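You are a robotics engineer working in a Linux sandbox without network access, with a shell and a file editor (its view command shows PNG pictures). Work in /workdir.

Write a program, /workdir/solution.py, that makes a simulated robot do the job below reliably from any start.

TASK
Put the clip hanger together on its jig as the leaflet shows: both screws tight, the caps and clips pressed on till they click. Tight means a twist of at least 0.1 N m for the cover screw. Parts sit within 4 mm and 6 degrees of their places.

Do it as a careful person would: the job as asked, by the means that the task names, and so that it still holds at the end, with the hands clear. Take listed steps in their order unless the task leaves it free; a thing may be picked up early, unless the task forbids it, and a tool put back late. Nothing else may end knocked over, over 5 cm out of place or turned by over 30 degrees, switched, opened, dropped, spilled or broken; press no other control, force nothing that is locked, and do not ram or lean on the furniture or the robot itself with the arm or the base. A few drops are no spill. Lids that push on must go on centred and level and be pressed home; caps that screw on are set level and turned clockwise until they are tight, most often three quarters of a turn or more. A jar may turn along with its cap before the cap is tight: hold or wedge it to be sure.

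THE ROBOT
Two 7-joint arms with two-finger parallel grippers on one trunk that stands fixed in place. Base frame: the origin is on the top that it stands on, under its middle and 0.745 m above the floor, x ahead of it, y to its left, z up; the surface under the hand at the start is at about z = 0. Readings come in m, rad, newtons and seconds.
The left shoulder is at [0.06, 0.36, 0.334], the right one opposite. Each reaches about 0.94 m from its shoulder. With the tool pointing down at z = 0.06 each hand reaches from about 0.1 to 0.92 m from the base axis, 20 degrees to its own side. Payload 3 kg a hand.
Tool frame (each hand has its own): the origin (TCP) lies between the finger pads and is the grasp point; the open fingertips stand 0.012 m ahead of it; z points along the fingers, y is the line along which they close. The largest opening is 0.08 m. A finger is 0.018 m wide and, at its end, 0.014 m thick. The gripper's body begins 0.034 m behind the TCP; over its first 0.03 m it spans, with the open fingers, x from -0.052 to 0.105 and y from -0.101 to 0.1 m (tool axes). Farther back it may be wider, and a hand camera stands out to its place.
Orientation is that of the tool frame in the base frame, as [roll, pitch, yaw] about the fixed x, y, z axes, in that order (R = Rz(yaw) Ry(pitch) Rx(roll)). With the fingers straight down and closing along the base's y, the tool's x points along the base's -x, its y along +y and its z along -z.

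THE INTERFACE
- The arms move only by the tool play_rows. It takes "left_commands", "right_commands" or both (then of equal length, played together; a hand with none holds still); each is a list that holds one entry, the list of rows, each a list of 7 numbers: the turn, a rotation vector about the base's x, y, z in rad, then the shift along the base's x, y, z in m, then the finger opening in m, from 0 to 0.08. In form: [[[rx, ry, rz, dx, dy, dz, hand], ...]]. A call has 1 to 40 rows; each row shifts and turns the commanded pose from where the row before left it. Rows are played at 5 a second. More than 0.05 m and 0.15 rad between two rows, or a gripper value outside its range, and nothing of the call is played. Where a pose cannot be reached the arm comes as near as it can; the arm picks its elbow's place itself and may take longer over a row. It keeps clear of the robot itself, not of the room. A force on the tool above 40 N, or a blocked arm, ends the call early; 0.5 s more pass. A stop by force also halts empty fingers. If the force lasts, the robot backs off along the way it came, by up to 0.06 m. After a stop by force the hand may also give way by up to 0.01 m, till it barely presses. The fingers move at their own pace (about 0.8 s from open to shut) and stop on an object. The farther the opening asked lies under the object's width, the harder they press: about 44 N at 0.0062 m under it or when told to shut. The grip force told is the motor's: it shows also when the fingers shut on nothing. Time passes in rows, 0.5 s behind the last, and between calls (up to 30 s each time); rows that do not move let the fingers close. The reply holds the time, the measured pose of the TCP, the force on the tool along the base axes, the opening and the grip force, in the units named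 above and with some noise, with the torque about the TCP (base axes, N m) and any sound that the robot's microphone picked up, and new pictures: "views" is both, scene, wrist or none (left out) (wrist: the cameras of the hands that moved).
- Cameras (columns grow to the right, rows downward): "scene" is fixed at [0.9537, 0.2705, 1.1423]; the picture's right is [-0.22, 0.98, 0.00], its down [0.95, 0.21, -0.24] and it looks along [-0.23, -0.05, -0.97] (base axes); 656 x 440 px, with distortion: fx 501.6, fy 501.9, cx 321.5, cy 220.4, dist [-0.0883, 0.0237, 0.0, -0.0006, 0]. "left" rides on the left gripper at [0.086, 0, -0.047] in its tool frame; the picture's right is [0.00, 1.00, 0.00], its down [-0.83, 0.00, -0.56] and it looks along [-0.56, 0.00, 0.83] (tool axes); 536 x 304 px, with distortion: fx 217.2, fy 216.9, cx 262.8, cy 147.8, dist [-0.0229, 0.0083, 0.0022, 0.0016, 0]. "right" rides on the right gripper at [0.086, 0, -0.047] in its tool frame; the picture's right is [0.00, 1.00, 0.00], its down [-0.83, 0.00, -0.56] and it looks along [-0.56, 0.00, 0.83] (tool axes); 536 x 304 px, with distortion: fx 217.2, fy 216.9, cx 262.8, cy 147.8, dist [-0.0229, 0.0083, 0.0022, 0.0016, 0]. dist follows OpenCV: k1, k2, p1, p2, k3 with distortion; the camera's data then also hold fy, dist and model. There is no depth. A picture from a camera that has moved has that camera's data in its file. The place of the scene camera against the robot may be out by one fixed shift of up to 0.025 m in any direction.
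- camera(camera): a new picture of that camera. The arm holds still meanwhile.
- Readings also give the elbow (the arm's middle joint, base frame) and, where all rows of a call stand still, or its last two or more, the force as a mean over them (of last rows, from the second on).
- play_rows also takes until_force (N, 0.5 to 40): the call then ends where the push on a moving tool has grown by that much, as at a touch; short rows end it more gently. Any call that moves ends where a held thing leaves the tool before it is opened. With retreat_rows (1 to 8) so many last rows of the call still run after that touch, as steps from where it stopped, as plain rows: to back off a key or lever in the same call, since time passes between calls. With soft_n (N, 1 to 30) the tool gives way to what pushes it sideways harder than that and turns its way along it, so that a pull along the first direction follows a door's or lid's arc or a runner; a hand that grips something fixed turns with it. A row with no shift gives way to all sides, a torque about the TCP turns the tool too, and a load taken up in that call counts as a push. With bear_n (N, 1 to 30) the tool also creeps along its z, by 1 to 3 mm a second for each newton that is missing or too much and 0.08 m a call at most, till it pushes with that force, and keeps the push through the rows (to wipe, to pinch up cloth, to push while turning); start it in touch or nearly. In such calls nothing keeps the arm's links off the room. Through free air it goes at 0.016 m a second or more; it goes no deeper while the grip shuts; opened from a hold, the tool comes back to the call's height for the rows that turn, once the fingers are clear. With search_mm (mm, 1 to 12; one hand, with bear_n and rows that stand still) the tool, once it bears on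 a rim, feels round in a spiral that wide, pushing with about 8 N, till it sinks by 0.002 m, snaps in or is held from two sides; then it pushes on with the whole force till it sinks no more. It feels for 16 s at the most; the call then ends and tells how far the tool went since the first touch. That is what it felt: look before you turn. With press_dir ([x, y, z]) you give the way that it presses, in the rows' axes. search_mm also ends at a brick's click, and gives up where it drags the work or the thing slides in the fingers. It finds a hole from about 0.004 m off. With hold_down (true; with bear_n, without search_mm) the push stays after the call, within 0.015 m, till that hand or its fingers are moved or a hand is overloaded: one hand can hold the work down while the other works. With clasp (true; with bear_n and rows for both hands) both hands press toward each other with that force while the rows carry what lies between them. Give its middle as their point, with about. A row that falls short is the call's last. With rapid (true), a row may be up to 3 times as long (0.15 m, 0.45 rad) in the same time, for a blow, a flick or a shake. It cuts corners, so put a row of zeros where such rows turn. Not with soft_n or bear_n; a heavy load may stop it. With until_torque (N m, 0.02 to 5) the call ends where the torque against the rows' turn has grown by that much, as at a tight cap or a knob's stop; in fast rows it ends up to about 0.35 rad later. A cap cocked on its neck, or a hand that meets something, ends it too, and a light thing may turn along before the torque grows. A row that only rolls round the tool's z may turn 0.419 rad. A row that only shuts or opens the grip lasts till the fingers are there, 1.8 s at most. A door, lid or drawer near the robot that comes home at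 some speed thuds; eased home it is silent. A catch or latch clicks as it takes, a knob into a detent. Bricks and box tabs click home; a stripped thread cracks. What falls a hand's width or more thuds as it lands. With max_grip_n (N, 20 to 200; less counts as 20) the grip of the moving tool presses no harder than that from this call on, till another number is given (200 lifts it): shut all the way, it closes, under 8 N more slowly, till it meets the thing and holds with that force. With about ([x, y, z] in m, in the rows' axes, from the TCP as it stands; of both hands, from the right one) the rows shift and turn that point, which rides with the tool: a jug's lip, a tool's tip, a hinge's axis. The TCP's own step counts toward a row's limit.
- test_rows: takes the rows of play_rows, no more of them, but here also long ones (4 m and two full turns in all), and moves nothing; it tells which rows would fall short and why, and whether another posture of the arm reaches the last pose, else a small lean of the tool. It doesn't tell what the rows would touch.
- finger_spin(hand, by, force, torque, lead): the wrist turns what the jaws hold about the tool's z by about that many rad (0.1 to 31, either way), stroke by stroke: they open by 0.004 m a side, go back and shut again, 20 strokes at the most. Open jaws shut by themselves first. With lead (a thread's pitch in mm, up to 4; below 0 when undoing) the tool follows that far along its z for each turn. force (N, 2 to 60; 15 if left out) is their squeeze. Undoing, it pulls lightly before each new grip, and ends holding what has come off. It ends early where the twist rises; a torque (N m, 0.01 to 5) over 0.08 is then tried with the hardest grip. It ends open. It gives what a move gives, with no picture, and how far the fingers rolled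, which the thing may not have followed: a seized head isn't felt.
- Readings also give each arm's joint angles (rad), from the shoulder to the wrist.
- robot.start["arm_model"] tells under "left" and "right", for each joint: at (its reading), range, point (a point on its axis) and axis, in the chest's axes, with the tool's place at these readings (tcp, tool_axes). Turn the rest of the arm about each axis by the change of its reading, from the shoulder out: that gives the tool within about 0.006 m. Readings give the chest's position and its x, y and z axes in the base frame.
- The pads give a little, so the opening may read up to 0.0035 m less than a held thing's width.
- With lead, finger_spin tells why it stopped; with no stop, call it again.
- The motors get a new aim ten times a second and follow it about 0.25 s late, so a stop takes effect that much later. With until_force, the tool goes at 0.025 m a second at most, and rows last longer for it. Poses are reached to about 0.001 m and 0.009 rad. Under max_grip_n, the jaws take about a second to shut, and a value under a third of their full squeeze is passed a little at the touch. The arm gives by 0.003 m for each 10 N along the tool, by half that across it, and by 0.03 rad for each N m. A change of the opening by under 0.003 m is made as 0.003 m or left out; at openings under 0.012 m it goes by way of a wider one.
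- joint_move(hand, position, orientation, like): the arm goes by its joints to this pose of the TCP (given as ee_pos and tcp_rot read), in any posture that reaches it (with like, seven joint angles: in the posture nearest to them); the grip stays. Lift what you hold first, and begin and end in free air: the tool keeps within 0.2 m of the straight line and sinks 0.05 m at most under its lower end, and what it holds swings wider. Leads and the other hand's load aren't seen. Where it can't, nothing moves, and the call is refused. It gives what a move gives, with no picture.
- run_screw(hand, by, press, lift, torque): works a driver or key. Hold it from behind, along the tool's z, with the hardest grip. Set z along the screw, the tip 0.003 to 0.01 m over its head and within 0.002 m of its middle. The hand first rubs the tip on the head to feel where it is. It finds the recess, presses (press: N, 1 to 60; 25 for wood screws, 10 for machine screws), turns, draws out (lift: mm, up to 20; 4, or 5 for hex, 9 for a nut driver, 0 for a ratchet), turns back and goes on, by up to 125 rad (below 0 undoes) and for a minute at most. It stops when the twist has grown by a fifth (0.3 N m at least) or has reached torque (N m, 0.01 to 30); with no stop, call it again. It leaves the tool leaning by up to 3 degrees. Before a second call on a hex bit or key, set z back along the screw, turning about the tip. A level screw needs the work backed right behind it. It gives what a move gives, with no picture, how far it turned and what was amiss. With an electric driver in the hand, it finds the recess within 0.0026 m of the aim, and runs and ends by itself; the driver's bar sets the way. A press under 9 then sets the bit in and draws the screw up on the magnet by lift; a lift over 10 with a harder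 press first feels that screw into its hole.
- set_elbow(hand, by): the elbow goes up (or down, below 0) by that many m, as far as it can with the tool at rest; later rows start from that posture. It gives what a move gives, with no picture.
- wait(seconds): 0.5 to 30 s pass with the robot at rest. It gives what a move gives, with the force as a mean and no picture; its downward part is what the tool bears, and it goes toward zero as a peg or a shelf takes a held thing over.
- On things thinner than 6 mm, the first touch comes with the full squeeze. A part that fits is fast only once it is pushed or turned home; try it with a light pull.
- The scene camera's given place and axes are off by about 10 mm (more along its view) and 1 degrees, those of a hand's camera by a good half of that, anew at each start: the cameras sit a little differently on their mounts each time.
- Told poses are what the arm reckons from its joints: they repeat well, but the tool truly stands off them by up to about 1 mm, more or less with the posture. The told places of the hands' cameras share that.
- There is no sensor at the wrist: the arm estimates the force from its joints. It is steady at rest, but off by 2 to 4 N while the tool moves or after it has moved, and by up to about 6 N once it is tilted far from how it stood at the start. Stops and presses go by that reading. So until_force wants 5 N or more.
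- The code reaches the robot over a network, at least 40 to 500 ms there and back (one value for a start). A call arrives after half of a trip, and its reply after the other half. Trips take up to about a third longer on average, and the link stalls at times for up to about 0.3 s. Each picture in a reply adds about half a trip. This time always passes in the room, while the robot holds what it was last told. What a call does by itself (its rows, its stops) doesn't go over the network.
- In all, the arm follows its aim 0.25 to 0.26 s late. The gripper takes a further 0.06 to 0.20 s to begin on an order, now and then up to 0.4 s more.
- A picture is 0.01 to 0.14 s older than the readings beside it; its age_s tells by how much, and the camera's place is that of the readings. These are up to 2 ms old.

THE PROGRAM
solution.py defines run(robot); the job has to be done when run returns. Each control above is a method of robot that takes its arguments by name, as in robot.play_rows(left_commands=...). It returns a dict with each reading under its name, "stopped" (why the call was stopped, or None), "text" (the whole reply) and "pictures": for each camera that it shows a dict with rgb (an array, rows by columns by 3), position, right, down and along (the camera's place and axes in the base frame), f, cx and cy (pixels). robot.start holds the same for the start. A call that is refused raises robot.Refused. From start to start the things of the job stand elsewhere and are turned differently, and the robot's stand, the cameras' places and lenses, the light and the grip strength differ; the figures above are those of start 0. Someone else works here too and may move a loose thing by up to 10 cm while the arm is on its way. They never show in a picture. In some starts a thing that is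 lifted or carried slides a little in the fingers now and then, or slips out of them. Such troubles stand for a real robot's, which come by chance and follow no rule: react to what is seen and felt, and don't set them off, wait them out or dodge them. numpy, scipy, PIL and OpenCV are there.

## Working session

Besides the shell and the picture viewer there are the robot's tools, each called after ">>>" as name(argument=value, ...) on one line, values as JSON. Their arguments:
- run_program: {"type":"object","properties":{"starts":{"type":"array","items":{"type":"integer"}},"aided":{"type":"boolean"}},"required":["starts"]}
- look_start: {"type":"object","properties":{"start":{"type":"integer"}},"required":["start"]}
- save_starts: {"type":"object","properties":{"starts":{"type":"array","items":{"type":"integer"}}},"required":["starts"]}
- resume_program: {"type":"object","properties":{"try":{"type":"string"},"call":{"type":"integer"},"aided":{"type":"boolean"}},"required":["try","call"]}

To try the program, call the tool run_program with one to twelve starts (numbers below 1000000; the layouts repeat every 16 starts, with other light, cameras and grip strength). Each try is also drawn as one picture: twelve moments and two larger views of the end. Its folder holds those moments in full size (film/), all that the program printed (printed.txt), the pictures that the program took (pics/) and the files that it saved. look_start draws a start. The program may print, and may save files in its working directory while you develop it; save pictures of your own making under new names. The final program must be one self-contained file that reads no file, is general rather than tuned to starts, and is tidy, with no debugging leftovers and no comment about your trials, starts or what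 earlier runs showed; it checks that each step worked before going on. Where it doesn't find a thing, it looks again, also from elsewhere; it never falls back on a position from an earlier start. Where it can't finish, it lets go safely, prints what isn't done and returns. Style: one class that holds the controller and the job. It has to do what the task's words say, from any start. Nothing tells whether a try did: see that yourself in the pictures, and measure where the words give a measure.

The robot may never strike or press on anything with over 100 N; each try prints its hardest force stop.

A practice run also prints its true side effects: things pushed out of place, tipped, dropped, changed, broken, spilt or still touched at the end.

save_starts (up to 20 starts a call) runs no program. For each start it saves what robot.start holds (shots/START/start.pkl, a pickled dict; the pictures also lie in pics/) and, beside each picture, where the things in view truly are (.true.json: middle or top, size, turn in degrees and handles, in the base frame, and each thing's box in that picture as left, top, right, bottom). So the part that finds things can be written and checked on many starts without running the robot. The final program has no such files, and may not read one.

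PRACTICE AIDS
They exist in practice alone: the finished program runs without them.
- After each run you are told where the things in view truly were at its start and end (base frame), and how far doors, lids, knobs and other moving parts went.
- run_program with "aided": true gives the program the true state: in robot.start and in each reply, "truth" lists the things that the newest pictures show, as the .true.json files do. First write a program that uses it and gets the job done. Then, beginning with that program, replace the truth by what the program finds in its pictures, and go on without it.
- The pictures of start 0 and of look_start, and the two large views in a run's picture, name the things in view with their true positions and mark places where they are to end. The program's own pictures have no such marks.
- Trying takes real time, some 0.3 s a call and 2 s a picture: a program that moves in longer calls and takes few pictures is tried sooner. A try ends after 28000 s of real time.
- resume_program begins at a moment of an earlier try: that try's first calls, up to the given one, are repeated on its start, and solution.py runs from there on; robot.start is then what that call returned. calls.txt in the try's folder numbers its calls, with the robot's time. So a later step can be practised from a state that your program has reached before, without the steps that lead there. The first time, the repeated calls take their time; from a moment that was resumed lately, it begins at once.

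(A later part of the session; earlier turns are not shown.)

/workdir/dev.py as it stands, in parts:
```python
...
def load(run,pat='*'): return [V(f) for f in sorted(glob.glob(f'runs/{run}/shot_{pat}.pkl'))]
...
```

```bash
cd /workdir && cat src/g_survey.py src/i_fit.py src/j_job.py; cat sim.py x_dev.py ed.py
```

```text
    # ------------------------------------------------------------ finding things

    def park(self, hand):
        if norm(gap(self.aim[hand], PARKS[hand])[:3]) > 30:
            self.travel(hand, PARKS[hand])

    def look(self, hand, point, distance, yaw, pitch=20.0):
        """A list with the hand's view of the point; it is empty if the point can't be looked at."""
        self.park(HANDS[1 - HANDS.index(hand)])
        if not self.held[hand]:
            self.opening[hand] = WIDE
        pose = self.viewpoint(hand, point, distance, yaw, pitch)
        if pose is None:
            return []
        self.travel(hand, pose)
        return [self.snap(hand)]

    def look_on_jig(self, hand, x, y, distance, yaw=0.0, pitch=20.0, z=PLATE_TOP):
        return self.look(hand, apply(self.jig.pose, (x, y, z)), distance, yaw_of(self.jig.pose) - 90 + yaw, pitch)

    @staticmethod
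    def spot_jig(view, rough, turns=(0,)):
        """The jig's pose in a view, after its score; an uncalibrated camera may put it above or under the table."""
        yaws = [yaw_of(rough) + turn + change for turn in turns for change in range(-4, 5, 2)]
        return best_of([spot_colour([view], "jig", rough[:2, 3], 40, z, 2.0, yaws) for z in range(-36, 37, 6)])

    def find_jig(self):
        """Finds the jig by its green plate, and which way it faces by its blocks; returns the views taken."""
        _, plate = best_of([spot_colour([self.view(camera, picture)], "plate", (550, 0), 600, 0, 3.0)
                            for camera, picture in self.reply["pictures"].items()])
        for x, y in [plate[:2, 3]] + [(x, y) for y in (100, 400, -150) for x in (650, 400)]:
            for view in self.look("left", (x, y, 0), 370, 0, 25):
                _, plate = spot_colour([view], "plate", (x, y), 300, 0, 3.0)
                score, pose = self.spot_jig(view, plate, (0, 180))
                if score > 0.4:
                    self.jig = self.thing("jig", frame(*pose[:2, 3], 0, yaw_of(pose)))
                    self.things.append(self.jig)
                    return [view]
        raise RuntimeError("the jig was not found")

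    def note_tall_things(self, views):
        """Notes where the leaflet and the screwdriver stand, so that the hands can go low."""
        self.things = [thing for thing in self.things if thing.kind not in ("leaflet", "screwdriver")]
        for view in views:
            view.pose = view.told @ self.mount[view.camera]
        score, pose = find_leaflet([masked(view, [self.jig], 15) for view in views], self.jig.pose)
        if score > 0.1:
            self.things.append(self.thing("leaflet", pose))
        score, pose = best_of([spot([view], "screwdriver", view.pose[:2, 3], 450, 0) for view in views])
        if score > 0.33:
            self.things.append(self.thing("screwdriver", pose))
        self.ceiling = 0.0

    def calibrate(self, hand):
        """Measures how the hand's camera sits on its mount, from pictures of the jig."""
        if hand == "left":
            plan = [(0, 0, 230, 0, 30), (110, -20, 150, 0, 20), (-110, -20, 150, 0, 20), (-60, 0, 170, -80, 30),
                    (0, 0, 170, -170, 5), (60, 0, 170, 80, 0), (0, 0, 120, -10, 0)]
        else:
            plan = [(-70, 0, 230, 0, 10), (-130, -20, 150, 0, 10), (20, 0, 150, 0, 10), (-70, 0, 170, -60, 0),
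                    (-70, 0, 170, 100, 25), (-70, 0, 170, 190, 25), (-50, 0, 130, 40, 0)]
        for turn in (0, 20, -20):
            views = [view for x, y, distance, yaw, pitch in plan
                     for view in self.look_on_jig(hand, x, y, distance, yaw + turn, pitch)]
            guesses = [self.spot_jig(view, self.jig.pose)[1] for view in views]
            mount, pose, error = calibrate(views, guesses, self.jig.pose)
            if error < 0.6:
                self.mount[hand] = mount
                return pose
        raise RuntimeError(f"the {hand} camera could not be calibrated")

    def prepare(self):
        """Finds the jig, calibrates the cameras and finds all that lies round the jig."""
        views = self.find_jig()
        for hand, side in zip(HANDS, (1, -1)):
            views += self.look_on_jig(hand, side * 420, 100, 370, 0, 25)
            views += self.look_on_jig(hand, side * 120, 250, 350, 180, 10, z=80)
        self.note_tall_things(views)
        self.calibrate("right")
        self.jig.pose = self.calibrate("left")
        self.note_tall_things(views)
        self.survey()

    def hide_others(self, view, kind, thing=None, work=True):
        """The view without the known things that could be taken for a part of this kind, the work included or not."""
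        grounds = [] if "wood" in MODELS[kind].colours else ["board"]
        others = [other for other in self.things if other is not thing and other.kind not in grounds + ["jig"]
                  and (work or not other.fitted or other.kind == kind)]
        if kind in ("board", "left arm", "right arm"):
            return masked(masked(view, others, 2), [SimpleNamespace(pose=self.jig.pose, model=MODELS["blocks"])], 2)
        if kind in ("screw", "clip"):
            return masked(masked(view, others, 6), [SimpleNamespace(pose=self.jig.pose, model=MODELS["blocks"])], 3)
        return masked(view, others, 2)

    def floors(self, kind, pose, doubt=0.0):
        """The heights on which a part may lie there: those of the table, the board, the jig's plate or the work."""
        points = np.vstack([apply(pose, MODELS[kind].skin) + (x, y, 0) for x, y in arc(0, 0, doubt, range(0, 360, 90))])
        heights = self.height_at(self.heights([thing for thing in self.things if thing.kind in ("jig", "board")]), points)
        floors = {0.0 if height < 4 else 8.0 if height < 10 or 16.9 < height < 19 else PLATE_TOP for height in heights}
        floors |= set(self.height_at(self.heights([thing for thing in self.things if thing.fitted]), points).round()) - {0}
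        return sorted(floors | {18.0} if 8 in floors and kind in ("cover", "yoke") else floors)

    def seek(self, views, kind, centre, reach, thing=None, work=True):
        """The rough pose of the thing, or of another part of its kind than those known, or None."""
        views = [self.hide_others(view, kind, thing, work) for view in views]
        if not views:
            return None
        score, pose = spot(views, kind, centre, reach, 0 if thing is None else min(thing.pose[2, 3], 18 if work else 45))
        if kind != "board":
            middle = apply(pose, MODELS[kind].middle)
            score, pose = best_of([spot(views, kind, middle, 15, floor) for floor in self.floors(kind, pose)])
        return pose if score > SURE.get(kind, 0.52) else None

    def note_board(self, views):
        pose = self.seek(views, "board", self.jig.pose[:2, 3], 620)
        if pose is not None:
            views = [view for view in views if norm(view.pose[:2, 3] - pose[:2, 3]) < 260]
            poses = [pose @ spin(z=turn + change) for turn in (0, 180) for change in (-1.5, 0, 1.5)]
            pose = search(views, MODELS["board"].edges, poses, 6, 1.0)
            self.things.append(self.thing("board", refine(views, "board", pose, LEVEL)[0]))

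    def note_parts(self, views):
        for index, kind in enumerate(PARTS):
            if sum(thing.kind == kind for thing in self.things) > PARTS[:index].count(kind):
                continue
            pose = self.seek(views, kind, self.jig.pose[:2, 3], 620)
            if pose is not None:
                self.things.append(self.thing(kind, pose))
        plates = sorted((thing for thing in self.things if thing.kind in ("cover", "yoke") and not thing.fitted),
                        key=lambda thing: darkness(views, thing.pose))
        if len(plates) == 2:
            for thing, kind in zip(plates, ("yoke", "cover")):
                thing.kind, thing.model = kind, MODELS[kind]

    def survey(self):
        """Looks the table over, from other sides if need be, till every loose part is found."""
        for shifted, yaw in ((0, 0), (70, 50), (-70, -50)):
            views = [view for hand, side in zip(HANDS, (1, -1))
                     for x, y in ((140, -140), (140, 70), (140, 280), (430, 280), (430, 70), (430, -140))
                     for view in self.look_on_jig(hand, side * x + shifted, y + shifted / 2, 270, yaw, z=0)]
            self.things = [thing for thing in self.things if thing.fitted or thing.kind not in PARTS + ["board"]]
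            self.note_board(views)
            self.note_parts(views)
            if sum(thing.kind in PARTS for thing in self.things) == len(PARTS):
                return

    # ------------------------------------------------------------ fitting parts

    def work(self):
        return [self.jig] + [thing for thing in self.things if thing.fitted]

    def part(self, kind):
        return next(thing for thing in self.work() if thing.kind == kind)

    def layer(self, view, thing, heights):
        """What fit needs to find those edges of a thing that nothing hides."""
        edges = carried(thing.pose, thing.model.edges)
        rays = unit(view.pose[:3, 3] - edges[:, :3])
        starts = edges[:, :3] + edges[:, 3:6] * 0.7 + (0, 0, 1.5)
        points = starts[:, None] + rays[:, None] * np.arange(0, 70, 1.5)[:, None]
        free = np.all(self.height_at(heights, points) < points[..., 2], axis=1)
        return view, view.rgb @ TINTS.get(thing.kind, RED), thing.model.edges[free]

    def locate(self, view, things):
        """The move that takes these things from where they are noted to where the view shows them."""
        heights = self.heights(self.lying())
        layers = [(view, image, carried(inv(self.jig.pose) @ thing.pose, edges)) for thing in things
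                  if thing.model.edges is not None for _, image, edges in [self.layer(view, thing, heights)] if len(edges)]
        pose, share = fit(layers, self.jig.pose, (2, 2, 1, 0.3, 0.3, 0.5), (4, 2.5, 1.5))
        return pose @ inv(self.jig.pose)

    def measure_held(self, hand, view):
        """Notes how a long part lies in the hand, in which it may have slid down and tipped."""
        held = self.held[hand]
        layers = [(view, image, carried(held.pose, edges))
                  for _, image, edges in layers_of(view, held.thing.kind, view.hand @ held.pose)]
        trials = [(0.55, held.pose)]
        for slides in ([(0, 0)], [(z, pitch) for z in (-2, -5, -8) for pitch in (-4, 0, 4)]):
            for z, pitch in slides:
                for reaches in ((4, 2, 1.5), (7, 4, 2, 1.5)):
                    pose, share = fit(layers, view.hand @ shift(z=z) @ spin(y=pitch), (2, 1, 1.5, 0.5, 3, 1), reaches)
                    slide = norm(gap(np.eye(4), inv(view.hand) @ pose) / (1, 1, 4, 1, 2, 1))
                    pose = inv(view.hand) @ pose @ held.pose
                    if slide < 6 and apply(pose, held.thing.model.skin)[:, 2].max() > -TIP:
                        trials.append((share - 0.03 * slide, pose))
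            if best_of(trials)[0] > 0.65:
                break
        _, held.pose = best_of(trials)
        held.thing.pose = view.hand @ held.pose

    def aim_at(self, hand, seat):
        """The hand's pose that puts its part on the seat, by a picture that shows both."""
        view = self.snap(hand)
        if self.held[hand].thing.model.size > 100:
            self.measure_held(hand, view)
        seen = self.locate(masked(view, [self.held[hand].thing], 2), self.work()) @ seat
        return frame(*seen[:2, 3], seat[2, 3], yaw_of(seen)) @ inv(self.held[hand].pose)

    def settle(self, hand, goal):
        """Comes down to the goal, always from the same side because the joints stick, and makes good what is amiss."""
        out = unit(np.r_[goal[:2, 3] - self.shoulder(hand)[:2], 0])
        aside = np.r_[-3 * out[1], 3 * out[0], 10, 1.5 * out[:2], 2]
        target = goal
        for _ in range(2):
            self.play(hand, self.line(hand, self.aim[hand], nudge(target, aside))
                      + [nudge(target, share * aside) for share in (1, 0.6, 0.3, 0.1, 0, 0)])
            error = gap(self.hand(hand), goal)
            if norm(error[:2]) < 0.45 and norm(error[3:5]) < 0.4 and abs(error[5]) < 0.25:
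                break
            target = nudge(self.aim[hand], error)

    def lower(self, hand, goal, beyond, force=7.0):
        """Goes straight down till it touches; returns how far the hand then is above the goal."""
        drop = self.hand(hand)[2, 3] - goal[2, 3] + beyond
        touched = self.move(hand, shift(z=-drop) @ self.aim[hand], 1.2, until_force=force)
        height = self.hand(hand)[2, 3] - goal[2, 3]
        if touched:
            self.ease(hand)
        return height

    def feel(self, hand, goal, reach=3.0, force=10.0):
        """Feels round for the way down; returns how far the hand then is above the goal."""
        self.play(hand, [self.aim[hand]] * 2, bear_n=force, search_mm=reach, press_dir=[0, 0, -1])
        self.aim[hand] = self.hand(hand)
        return self.hand(hand)[2, 3] - goal[2, 3]

    def insert(self, hand, seat, depth):
        """Lowers the held part onto its seat, whose guides it meets that far above; returns whether it is there."""
        for _ in range(3):
            if not self.carry(hand, shift(z=depth + 25) @ seat @ inv(self.held[hand].pose)):
                return False
            goal = self.aim_at(hand, seat)
            self.move(hand, shift(z=depth + 6) @ goal)
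            goal = self.aim_at(hand, seat)
            self.settle(hand, shift(z=depth + 3) @ goal)
            height = self.lower(hand, goal, 4)
            for _ in range(2):
                if height > 2 and not self.clicked:
                    height = self.feel(hand, goal)
            held = self.held[hand]
            astray = drift(apply(held.pose, held.thing.model.skin), self.hand(hand), goal)
            if self.clicked or height < max(depth / 3, 2.5) and astray < 6:
                return True
            self.move(hand, shift(z=depth + 6) @ goal, 5)
        return False

    def press(self, hand, slant):
        """Pushes down ever harder, and toward the hook by the share slant of that, till it clicks."""
        rest, start, total = self.force(hand) * (1, 1, 0), self.hand(hand), np.zeros(3)
        for _ in range(24):
            force = self.force(hand) - rest
            step = np.r_[(force[:2] + slant * max(force[2], 0) * self.jig.pose[:2, 1]) / 8, -1.2]
            if self.clicked or norm(self.force(hand)) > 37:
                break
            if self.play(hand, [shift(*step) @ self.aim[hand]] * 2):
                return self.ease(hand)
            total += step
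        self.move(hand, shift(*-total) @ shift(z=gap(start, self.hand(hand))[2]) @ self.aim[hand], 3)
        self.aim[hand] = self.hand(hand)

    def review(self, hand, point):
        """Looks at this point of the work and notes where its parts lie now; returns the view."""
        x, y, z = apply(inv(self.jig.pose), point)
        view, = self.look_on_jig(hand, x / 2, y / 2, 170, z=z)
        view.pose = inv(self.locate(view, [self.jig])) @ view.pose
        heights = self.heights(self.lying())
        for thing in self.work()[1:]:
            if thing.model.edges is not None:
                layer = self.layer(view, thing, heights)
                if len(layer[2]) > max(len(thing.model.edges) / 3, 12):
                    thing.pose, _ = fit([layer], thing.pose, LEVEL, (4, 2.5, 1.5))
        return view

    def check(self, hand, thing, seat):
        """Looks whether the part lies on its seat."""
        thing.pose, thing.fitted = seat, True
        view = self.review(hand, apply(seat, thing.model.middle))
        pose, share = fit([self.layer(view, thing, self.heights(self.lying()))], thing.pose, LEVEL, (4, 2.5, 1.5))
        thing.fitted = share > (0.4 if thing.kind == "bar" else 0.55) and drift(thing.model.skin, pose, seat) < 4.5
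        return thing.fitted

    def touch(self, hand, point, opening):
        """Lowers the fingertips onto what stands up to 10 mm above the point; returns how high that is."""
        goal = frame(*point, self.bearing(hand, shift(*point))) @ shift(z=TIP)
        self.travel(hand, shift(z=22) @ goal, opening)
        self.settle(hand, shift(z=13) @ goal)
        return self.lower(hand, goal, 3, 6)

    def straddle(self, hand, top, opening=20):
        """Takes the closed fingers from the top of a screw's head, at this height, to its two sides."""
        self.move(hand, shift(z=3) @ self.aim[hand])
        self.set_fingers(hand, opening)
        self.move(hand, shift(z=top + TIP - 3.2 - self.aim[hand][2, 3]) @ self.aim[hand], 2)

    def lift_off(self, hand):
        self.set_fingers(hand, 20)
        self.move(hand, shift(z=12) @ self.aim[hand], 6)

    def pluck(self, hand, thing, top):
        """Lifts out a screw that has not found its thread."""
        self.straddle(hand, top - 3, 28)
        self.set_fingers(hand, 0)
        if self.width(hand) > 3:
            self.held[hand] = SimpleNamespace(thing=thing, width=self.width(hand), pose=shift(z=-TIP - 9) @ LYING)

    def run_down(self, hand, thing, seat):
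        """Turns the screw that is set in its hole till its head is on the cover; returns whether it is."""
        self.let_go(hand, 6)
        point = (*seat[:2, 3], self.part("cover").pose[2, 3] + 5)
        thing.pose, thing.fitted = seat, True
        cover = self.touch(hand, point, 22)
        self.lift_off(hand)
        heads = [np.inf] * 2
        while True:
            head = self.touch(hand, point, 0) - cover
            if cover > 2.5 or not 4.5 < head < min(9.65, heads[-2] - 0.7):
                break
            heads.append(head)
            self.straddle(hand, point[2] + cover + head)
            self.call("finger_spin", hand=hand, by=min(2 * np.pi * (head - 3.5), 19), force=20, torque=0.08, lead=1)
            self.aim[hand] = self.hand(hand)
            self.lift_off(hand)
            self.unwind(hand)
        if cover < 2.5 and 5 <= head < 8 and len(heads) > 2:
            raise RuntimeError("a screw does not run down")
        if 8 <= head < 14:
            self.pluck(hand, thing, point[2] + cover + head)
        self.move(hand, shift(z=15) @ self.aim[hand], 6)
        thing.fitted = cover < 2.5 and 3 < head < 5
        thing.pose = shift(*point) @ (shift(z=-11) if thing.fitted else LYING)
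        return thing.fitted

    def tighten(self, hand, screw):
        """Turns a screw that is run down, with the hardest grip, till it has twice resisted from the start of a stroke."""
        point, firm = apply(screw.pose, (0, 0, 11)), 0
        for _ in range(3):
            self.straddle(hand, point[2] + self.touch(hand, point, 0))
            start = self.aim[hand]
            for _ in range(4):
                self.move(hand, start @ spin(z=50))
                self.set_fingers(hand, 0)
                gripped = abs(self.width(hand) - 10) < 2.5
                if gripped:
                    firm += "torque" in str(self.move(hand, start @ spin(z=15), until_torque=0.13))
                    self.move(hand, start @ spin(z=-60), until_torque=0.35)
                self.set_fingers(hand, 20)
                if firm >= 2 or not gripped:
                    break
            self.lift_off(hand)
            if firm >= 2:
                return
        raise RuntimeError("a screw did not get tight")

    def leave(self, hand, thing, seat):
        """Lets go of a part that only has to lie on its seat; returns whether it does."""
        self.let_go(hand, 6)
        return self.check(hand, thing, seat)

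    def snap_on(self, hand, thing, seat):
        """Presses the held part on, with the fingertips if the grip won't do; returns whether it clicked home."""
        top, slant = ((0, 1, 14), 0.3) if thing.kind == "clip" else ((0, 0, 15.5), 0)
        with suppress(InterruptedError):
            self.press(hand, slant)
            self.let_go(hand, 6)
        if not self.clicked and self.check(hand, thing, seat):
            self.touch(hand, apply(seat, top), 0)
            self.press(hand, slant / 2)
            self.move(hand, shift(z=20) @ self.aim[hand], 6)
        if self.clicked:
            self.check(hand, thing, shift(z=-2) @ seat)
        thing.fitted = self.clicked
        return thing.fitted

    # ------------------------------------------------------------ the job

    def studs(self):
        """Where the studs of the hanger's arms stand, by the side that they are on."""
        return {side: apply(self.part(kind).pose, (side * STUD[0], STUD[1], 14))
                for side, kind in ((1, "right arm"), (-1, "left arm"))}

    def place_of(self, kind, side):
        """The pose in which a part comes to rest on the work, before it is screwed or pressed home."""
        if kind == "yoke":
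            return self.jig.pose @ shift(z=PLATE_TOP)
        if kind == "cap":
            return shift(*self.studs()[side][:2], 44)
        if kind == "clip":
            return level(self.part("bar").pose) @ shift(side * 85, -27, 2)
        if kind == "bar":
            right, left = self.studs().values()
            return frame(*(right + left) / 2, np.degrees(np.arctan2(*(right - left)[1::-1])))
        yoke, facing = self.part("yoke").pose, yaw_of(self.jig.pose)
        middle = frame(*yoke[:2, 3], 0, facing + wrap(2 * (yaw_of(yoke) - facing)) / 2)
        return middle @ {"cover": shift(z=30), "screw": shift(side * 24, 0, 29.2)}.get(kind, shift(z=16))

    def fit_part(self, kind, side, depth):
        """Takes a part, fits it and makes sure that it sits; if not, takes it again."""
        finish = {"screw": self.run_down, "cap": self.snap_on, "clip": self.snap_on}.get(kind, self.leave)
        for _ in range(7):
            place = self.place_of(kind, side)
            seats = [place @ spin(z=yaw) for yaw in range(0, 360, max(MODELS[kind].turn, 30))]
            with suppress(InterruptedError):
                hand, seat = self.take(kind, seats)
                thing, self.clicked = self.held[hand].thing, False
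                if self.insert(hand, seat, depth) and finish(hand, thing, seat):
                    return
                if self.held[hand]:
                    self.ferry(hand, seats)
        raise RuntimeError(f"the {kind} could not be fitted")

    def tighten_screws(self):
        for screw in self.work():
            if screw.kind == "screw":
                self.tighten(self.nearest(screw.pose), screw)
        self.review(self.nearest(self.jig.pose), apply(self.jig.pose, (0, -60, 30)))

    def withdraw(self):
        """Lays down whatever is still held and takes both hands away from the work."""
        for hand in HANDS:
            with suppress(InterruptedError):
                if self.held[hand]:
                    self.ferry(hand, [self.jig.pose])
                if self.held[hand]:
                    self.lower(hand, shift(z=-self.hand(hand)[2, 3]) @ self.hand(hand), 0)
                    self.let_go(hand)
            self.park(hand)

    def assemble(self):
        to_do = list(STEPS)
        try:
            self.prepare()
            while to_do:
                name, part = to_do[0]
                if part:
                    self.fit_part(*part)
                else:
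                    self.tighten_screws()
                to_do.pop(0)
        except (RuntimeError, self.robot.Refused) as error:
            print(f"Stopped: {error}. Not done: {', '.join(name for name, _ in to_do)}.")
        else:
            print("The clip hanger is put together.")
        self.withdraw()


def run(robot):
    Assembler(robot).assemble()
# plans the whole job offline on true layouts
exec(open('dv.py').read())
import re,json,multiprocessing as mp
def world(n):
    s=pickle.load(open(f'shots/{n}/start.pkl','rb'))
    class R: start=s
    a=Assembler(R); a.ceiling=0; seen={}
    for f in glob.glob(f'shots/{n}/pics/*.true.json'):
        j=json.load(open(f)); j=j['things'] if isinstance(j,dict) else j
        for t in j: seen[t['name'],tuple(np.round(t['centre'],2))]=t
    for k,T,p,t in true_things(list(seen.values())):
        if k=='screw': T=frame(*p[:2],8*(p[2]>8),t['yaw'])@LYING if t['tilt']>50 else frame(*p[:2],0,177)@PROPPED
        if k=='leaflet': T[2,3]=0
        if k=='hook': T[2,3]=max(T[2,3],0)+.5
        if k=='cap': T=shift(*T[:3,3])
        if k in PARTS and k!='screw' and T[2,3]<1.5 and k!='hook': T[2,3]=0
        a.things.append(TH(k,T))
    a.jig=TH('jig',frame(415,20,0,90) if n%16==9 else frame(665,170,0,90)); a.things.append(a.jig)
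    return a
def job(n):
    a=world(n); out=[]
    a.inspect=lambda h,t:[1]
    def pick(h,t,hold,v): a.held[h]=SimpleNamespace(thing=t,width=hold.width,pose=inv(hold.pose)); out.append(h[0]+('%d'%tilt_of(t.pose@hold.pose) if tilt_of(t.pose@hold.pose)>2 else '')); return True
    def put(h,pose): a.held[h].thing.pose=pose; a.held[h]=None
    def survey(): raise RuntimeError('unseen')
    a.pick,a.put_down,a.survey=pick,put,survey
    for name,part in STEPS:
        if not part: continue
        kind,side,_=part; out.append(' '+kind[:2]+':'); t0=time.time()
        try:
            place=a.place_of(kind,side); seats=[place@spin(z=y) for y in range(0,360,max(MODELS[kind].turn,30))]
            h,seat=a.take(kind,seats); t=a.held[h].thing; a.held[h]=None
        except RuntimeError as e:
            lo=[t for t in a.things if t.kind==kind and not t.fitted]
            out.append('?' if not lo else 'FAIL'+P(lo[0].pose)); seat=place
            t=lo[0] if lo else TH(kind,place)
            if not lo: a.things.append(t)
        t.pose=seat@shift(z=-5*(kind=='screw')); t.fitted=True
        if time.time()-t0>10: out.append('(%ds)'%(time.time()-t0))
    return '%d %s'%(n,''.join(out))
if __name__=='__main__' and sys.argv[0]=='sim.py':
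    ns=[int(x) for x in sys.argv[1:]] or sorted(int(d.split('/')[1]) for d in glob.glob('shots/*'))
    with mp.Pool(4) as p:
        for s in p.imap(job,ns):
            if sys.argv[1:] or 'FAIL' in s or 's)' in s or max(len(re.sub(r'\d','',x)) for x in s.split())>5: print(s[:330],flush=True)
import time as _time
def has(a,k,n=1): return sum(t.kind==k and t.fitted for t in a.things)>=n
for _x in('touch','run_down','snap_on','survey','ferry','tighten'): trace(_x)
_fp=Assembler.fit_part; _ts=Assembler.tighten_screws; _pr=Assembler.prepare; _times=[]
def _done(self,name):
    self.done=getattr(self,'done',[])+[name]; save(self,name); _times.append('%s %d/%d'%(name,_calls[0],self.reply['time_s']))
def _fit_part(self,kind,side,depth):
    name=kind.replace(' ','')+{0:'',1:'1',-1:'2'}[side*(' ' not in kind)]
    if name not in self.done: L('STEP',name); _fp(self,kind,side,depth); _done(self,name)
def _tighten(self):
    if 'tight' not in self.done: L('STEP tight'); _ts(self); _done(self,'tight')
def _prepare(self):
    if 'prep' not in getattr(self,'done',[]): _pr(self); _done(self,'prep')
Assembler.fit_part=_fit_part; Assembler.tighten_screws=_tighten; Assembler.prepare=_prepare
def _guard(name):
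    f=getattr(Assembler,name)
    def w(self,*x,**k):
        if _calls[0]>LIMIT and not getattr(self,'over',0): self.over=1; raise RuntimeError('call limit')
        return f(self,*x,**k)
    setattr(Assembler,name,w)
LIMIT=1100; _guard('inspect'); _guard('survey')
def run(robot):
    a=restore(robot) if _STATE else Assembler(robot); t0=_time.time()
    try: a.assemble()
    except Exception as e: L(_tb.format_exc()); print(_tb.format_exc()[-400:])
    L('END',' '.join(_times)); print(_times[-1:],_calls[0],'calls %.0fs real'%(_time.time()-t0))
def sub(f,a,b):
    f='/workdir/'+(f if '.' in f else 'src/'+f+'.py'); s=open(f).read(); assert s.count(a)==1,(f,a,s.count(a)); open(f,'w').write(s.replace(a,b))
def between(f,a,b,new):
    f='/workdir/'+(f if '.' in f else 'src/'+f+'.py'); s=open(f).read(); i=s.index(a); j=s.index(b,i) if b else len(s); open(f,'w').write(s[:i]+new+s[j:])
```

```bash
cd /workdir && cat t42.py | head -50; python3 - <<'E'
import pickle
s=pickle.load(open('shots/9/start.pkl','rb'))
print(s['arm_model']['right']['range'])
E
```

```text
exec(open('t39.py').read().split('h=sys.argv[1]')[0].replace('int(sys.argv[2])','1'))
th=[t for t in a.things if t.kind=='hook'][0]; rel=a.relief(th); seen=set()
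print([(P(T),t['tilt']) for v in views('46_249','*survey') for k,T,p,t in true_things(v.truth) if k=='hook'][:1])
for hd in th.model.holds:
    pose=th.pose@hd.pose; key=(P(hd.spot),round(tilt_of(hd.pose)),round(hd.pose[0,2],1),round(hd.pose[1,2],1))
    if key in seen or not a.has_room(pose,hd.opening,hd.width,rel): continue
    seen.add(key); b=a.bearing('right',pose); sign=a.arms['right']['axis'][0][2]
    r=ik('right',pose,np.array([np.radians(sign*b),.7,0,1.8,0,.8,np.radians(sign*(b-a.twist('right',pose)))]),[2])
    if r: print(P(hd.spot),P(pose),'%.1f'%hd.cost,r[0].round(2),round(clearance('right',pose,*r[1:])))
vs=views('46_249','*survey'); v=min(vs,key=lambda v:norm(project(v,np.array([[300,-460,7.]]))[0]-(268,130)))
sheet('v/a.png',[v.raw],1,1.5)
[[-2.86234, 2.86234], [-1.72788, 1.72788], [-2.86234, 2.86234], [0.10472, 3.03687], [-2.86234, 2.86234], [-0.57596, 3.12414], [-3.64774, 2.07694]]
```

```bash
cd /workdir && cat dv.py | head -80; cat harness.py
```

```text
import pickle,glob,sys,time,os
exec(open('/workdir/sol.py').read())
exec('import pickle as _pk\ndef P'+open('/workdir/harness.py').read().split('def P',1)[1].split('_s=spot')[0])
def rundir(r):
    r=str(r)
    if '_' in r: a,b=r.split('_'); return glob.glob(f'/workdir/runs/{int(a):03d}_start{b}')[0]
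    return sorted(glob.glob(f'/workdir/runs/{int(r):03d}_*'))[0]
def lv(f,mount=None):
    d=pickle.load(open(f,'rb')); v=SimpleNamespace(**d); v.raw=v.rgb; v.rgb=v.rgb.astype(np.float32); v.clear=v.clear.astype(np.float32); v.maps=colours(v.rgb,v.cast); v.name=f.split('view_')[-1][:-4]
    if mount: v.pose=v.told@mount[v.camera]
    return v
def views(r,pat='*',cal=True):
    d=rundir(r); m=pickle.load(open(d+'/cal.pkl','rb'))[1] if cal and os.path.exists(d+'/cal.pkl') else None
    return [lv(f,m) for f in sorted(glob.glob(f'{d}/view_{pat}.pkl'))]
def seen(r): return pickle.load(open(rundir(r)+'/seen.pkl','rb'))
def jigof(r): return pickle.load(open(rundir(r)+'/cal.pkl','rb'))[0]
TH=Assembler.thing
def state(r,name):
    a=Assembler.__new__(Assembler); vars(a).update(pickle.load(open(rundir(r)+f'/state_{name}.pkl','rb'))[2])
    for t in a.things: t.model=MODELS[t.kind]; t.unseen=0
    a.misses=[]
    return a
SURVEYS=['8_16','8_18','9_19','9_23','9_25','9_27','9_29']
def label(im,t): 
    im=np.ascontiguousarray(np.clip(im,0,255).astype(np.uint8)); cv2.putText(im,str(t),(3,14),0,0.45,(255,0,255),1); return im
def draw(v,kind,T,sc=1,col=(255,0,255),im=None,edges=None):
    if im is None: im=cv2.resize(v.raw,None,fx=sc,fy=sc,interpolation=cv2.INTER_CUBIC)
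    for p in project(v,apply(T,((MODELS[kind].edges if MODELS[kind].edges is not None else silhouette(v,MODELS[kind],T)) if edges is None else edges)[:,:3])): cv2.circle(im,tuple(np.int32(np.clip(((p+.5)*sc-.5)*8,-1e6,1e6))),4,col,-1,cv2.LINE_AA,3)
    return im
def crop(v,im,point,w,h,sc=1):
    c=(project(v,np.array(point,float)[None])[0]+.5)*sc
    return cv2.warpAffine(im,np.float32([[1,0,round(w/2-c[0])],[0,1,round(h/2-c[1])]]),(w,h))
def sheet(f,ims,cols,sc=1):
    ims=[cv2.resize(np.clip(i,0,255).astype(np.uint8),None,fx=sc,fy=sc,interpolation=cv2.INTER_CUBIC if sc>=1 else cv2.INTER_AREA) for i in ims]
    h=max(i.shape[0] for i in ims);w=max(i.shape[1] for i in ims);W=np.zeros((-(-len(ims)//cols)*h,cols*w,3),np.uint8)
    for k,i in enumerate(ims): W[k//cols*h:k//cols*h+i.shape[0],k%cols*w:k%cols*w+i.shape[1]]=i
    cv2.imwrite(f,W[:,:,::-1])
if __name__=='__main__' and sys.argv[0].endswith('dv.py'):
    r=sys.argv[1]; cols=int(sys.argv[2]); sc=float(sys.argv[3])
    vs=[v for q in r.split(',') for p in sys.argv[4:] for v in views(q,p)]
    sheet('/workdir/v/a.png',[label(v.raw.copy(),v.name) for v in vs],cols,sc)
def rebuild(r,v,st='prep'):
    a=state(r,st); a.things=[TH(k,T) for k,T,f in v.things]
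    for t,(k,T,f) in zip(a.things,v.things): t.fitted=f
    a.jig=[t for t in a.things if t.kind=='jig'][0]; a.held=dict.fromkeys(HANDS); a.reply={'truth':v.truth}
    for h,(k,T) in v.held.items(): a.held[h]=SimpleNamespace(thing=min((t for t in a.things if t.kind==k and not t.fitted),key=lambda t:norm(t.pose[:3,3]-v.hand[:3,3])),pose=T,width=v.width)
    return a
def at(r,call): return [v for v in (lv(f) for f in sorted(glob.glob(rundir(r)+'/view_*.pkl')) if pickle.load(open(f,'rb'))['call']==call)][0]
def L(*a): pass
import pickle as _pk, base64 as _b64, zlib as _zl, sys as _sys, traceback as _tb
_n=[0]; _tag=['']; _calls=[0]; _seen={}
_view=Assembler.view
def _who():
    f=_sys._getframe(2)
    while f and f.f_code.co_name in('snap','play','move','look','look_on_jig','<listcomp>','_logged','w'): f=f.f_back
    return f.f_code.co_name.replace('_','')
def _logged(self,camera,picture):
    v=_view(self,camera,picture); _n[0]+=1
    d=dict(vars(v)); d['rgb']=picture['rgb']; d['maps']=None; d['clear']=d['clear'].astype(np.uint8); d['truth']=self.reply.get('truth'); d['time']=self.reply.get('time_s'); d['call']=_calls[0]
    d['things']=[(t.kind,t.pose.copy(),t.fitted) for t in self.things]; d['held']={h:(x.thing.kind,x.pose.copy()) for h,x in self.held.items() if x}
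    _pk.dump(d,open(f'view_{_n[0]:03d}_{_who()}{_tag[0]}.pkl','wb')); v.number=_n[0]
    return v
Assembler.view=_logged
_call=Assembler.call
_log=open('log.txt','w') if 'DV' not in globals() else None
def L(*a): print(*a,file=_log,flush=True)
def _counted(self,control,**k):
    r=_call(self,control,**k); _calls[0]+=1
    h=k.get('hand') or ('left' if 'left_commands' in k else 'right')
    o=' '.join(f'{x[:7]}={S(y)}' for x,y in k.items() if 'commands' not in x and x!='hand')
    odd={x:y for x,y in r.items() if not x.startswith(('left_','right_','chest','stopped in')) and 'joints allow' not in x and x not in('text','pictures','truth','time_s','stopped','stops so far') and not x.startswith('hardest')}
    L('   #%d %.0fs %s %s %s'%(_calls[0],r['time_s'],_who(),h[0],'' if control=='play_rows' else control),o or '',P(self.hand(h)),'w%.1f'%self.width(h),'F',np.round(r[h+'_contact_force'],0),'q%.1f/%d'%(r[h+'_joint angles'][2],1000*r[h+'_elbow'][2]),(r['stopped'] or '').replace('the force on the tool changed by as much as was asked','TOUCH').replace('it sank and bears again, or is held from two sides','SANK').split('; the commanded')[0].replace('stopped in ',''),odd or '')
    return r
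Assembler.call=_counted
np.set_printoptions(suppress=True)
def P(T): return 'None' if T is None else '(%.1f %.1f %.1f y%.1f t%.1f)'%(*T[:3,3],yaw_of(T),tilt_of(T))
_KIND={'pinned yoke':('yoke',(0,0,11.5)),'brass hook':('hook',(0,43.5,7)),'left hanger arm':('left arm',(-96.5,-28.5,16.5)),'right hanger arm':('right arm',(96.5,-28.5,16.5)),
 'yoke cover':('cover',(0,0,2.5)),'cranked trouser bar':('bar',(0,-12.5,7.5)),'cover screw':('screw',(0,0,7.5)),'domed cap':('cap',(0,0,8)),'trouser clip':('clip',(0,-10,7)),
 'fittings board':('board',(0,0,9)),'leaflet':('leaflet',(0,96,132.5)),'stubby screwdriver':('screwdriver',None)}
def true_things(truth):
    if isinstance(truth,dict): truth=truth['things']
    out=[]
    for t in truth or []:
        if t['name'] not in _KIND: continue
        k,c=_KIND[t['name']]; p=1000*np.array(t['centre'])
        T=frame(p[0],p[1],0) if c is None else frame(*p,t['yaw'])@shift(*-np.array(c))
        out.append((k,T,p,t))
    return out
def ERR(a,kind,pose):
    c=apply(pose,_KIND2[kind]); o=[x for x in true_things(a.reply.get('truth')) if x[0]==kind]
    if not o: return ''
    k,T,p,t=min(o,key=lambda x:norm(x[2]-c)); turn=MODELS[kind].turn
    return 'err %s yaw %.1f tilt %s'%((c-p).round(1),(yaw_of(pose)-t['yaw']+turn/2)%turn-turn/2,t['tilt'])
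_KIND2={k:c or (0,0,52) for k,c in _KIND.values()}
def save(a,name):
    d={k:v for k,v in vars(a).items() if k not in('robot','reply')}; ms=[t.model for t in a.things]
    for t in a.things: t.model=None
    _pk.dump((_calls[0],_n[0],d),open(f'state_{name}.pkl','wb')); L('STATE',name,_calls[0])
    for t,m in zip(a.things,ms): t.model=m
def restore(robot):
    a=Assembler.__new__(Assembler); _calls[0],_n[0],d=_pk.loads(_zl.decompress(_b64.b64decode(_STATE))); vars(a).update(d); a.robot=robot; a.reply=robot.start
    for t in a.things: t.model=MODELS[t.kind]; t.unseen=getattr(t,'unseen',0)
    a.misses=getattr(a,'misses',[])
    return a
def trace(name,show=None,owner=None):
    f=getattr(Assembler,name)
    def w(self,*x,**k):
        r=f(self,*x,**k); L(name,*(S(y) for y in x),'->',S(r),show(self,r,*x) if show else ''); return r
    setattr(Assembler,name,w)
def S(y):
    if isinstance(y,np.ndarray): return P(y) if y.shape==(4,4) else str(y.round(1)) if y.size<8 else 'arr'
    if isinstance(y,(list,tuple)): return '['+' '.join(S(z) for z in y[:6])+']'
    if isinstance(y,SimpleNamespace): return y.kind+P(y.pose) if hasattr(y,'kind') else 'v%s'%y.number if hasattr(y,'number') else '{'+' '.join(k+'='+S(v) for k,v in vars(y).items() if k not in('grip','play','suits','width'))+'}'
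    return '%.2f'%y if isinstance(y,(float,np.floating)) else str(y)
def TX(r): return ' | '.join(l for l in r['text'].split('\n') if not l.startswith(('right_','chest','left_joint','left_elbow','left_ee','left_tcp','truth')))
def TR(a,name):
    t=a.reply.get('truth') or []
    if isinstance(t,dict): t=t['things']
    return [x for x in t if x['name']==name]
_s=spot
def spot(views,kind,*x):
    r=_s(views,kind,*x); L('  spot',kind,'%.2f'%r[0],P(r[1])); return r
_f=fit
def fit(layers,pose,spread,reaches):
    r=_f(layers,pose,spread,reaches)
    if reaches[-1]==1.5: L('  fit',_who(),[len(l[2]) for l in layers],'%.2f'%r[1],gap(np.eye(4),inv(pose)@r[0]).round(2))
    return r
trace('measure',lambda a,r,t,p,v:ERR(a,t.kind,r[1]))
for _x in('inspect','pick','find_again','put_down','lower','feel','aim_at','insert','take','seek'): trace(_x)
trace('check',lambda a,r,h,t,s:t.kind+str(gap(np.eye(4),inv(s)@t.pose).round(1)))
```

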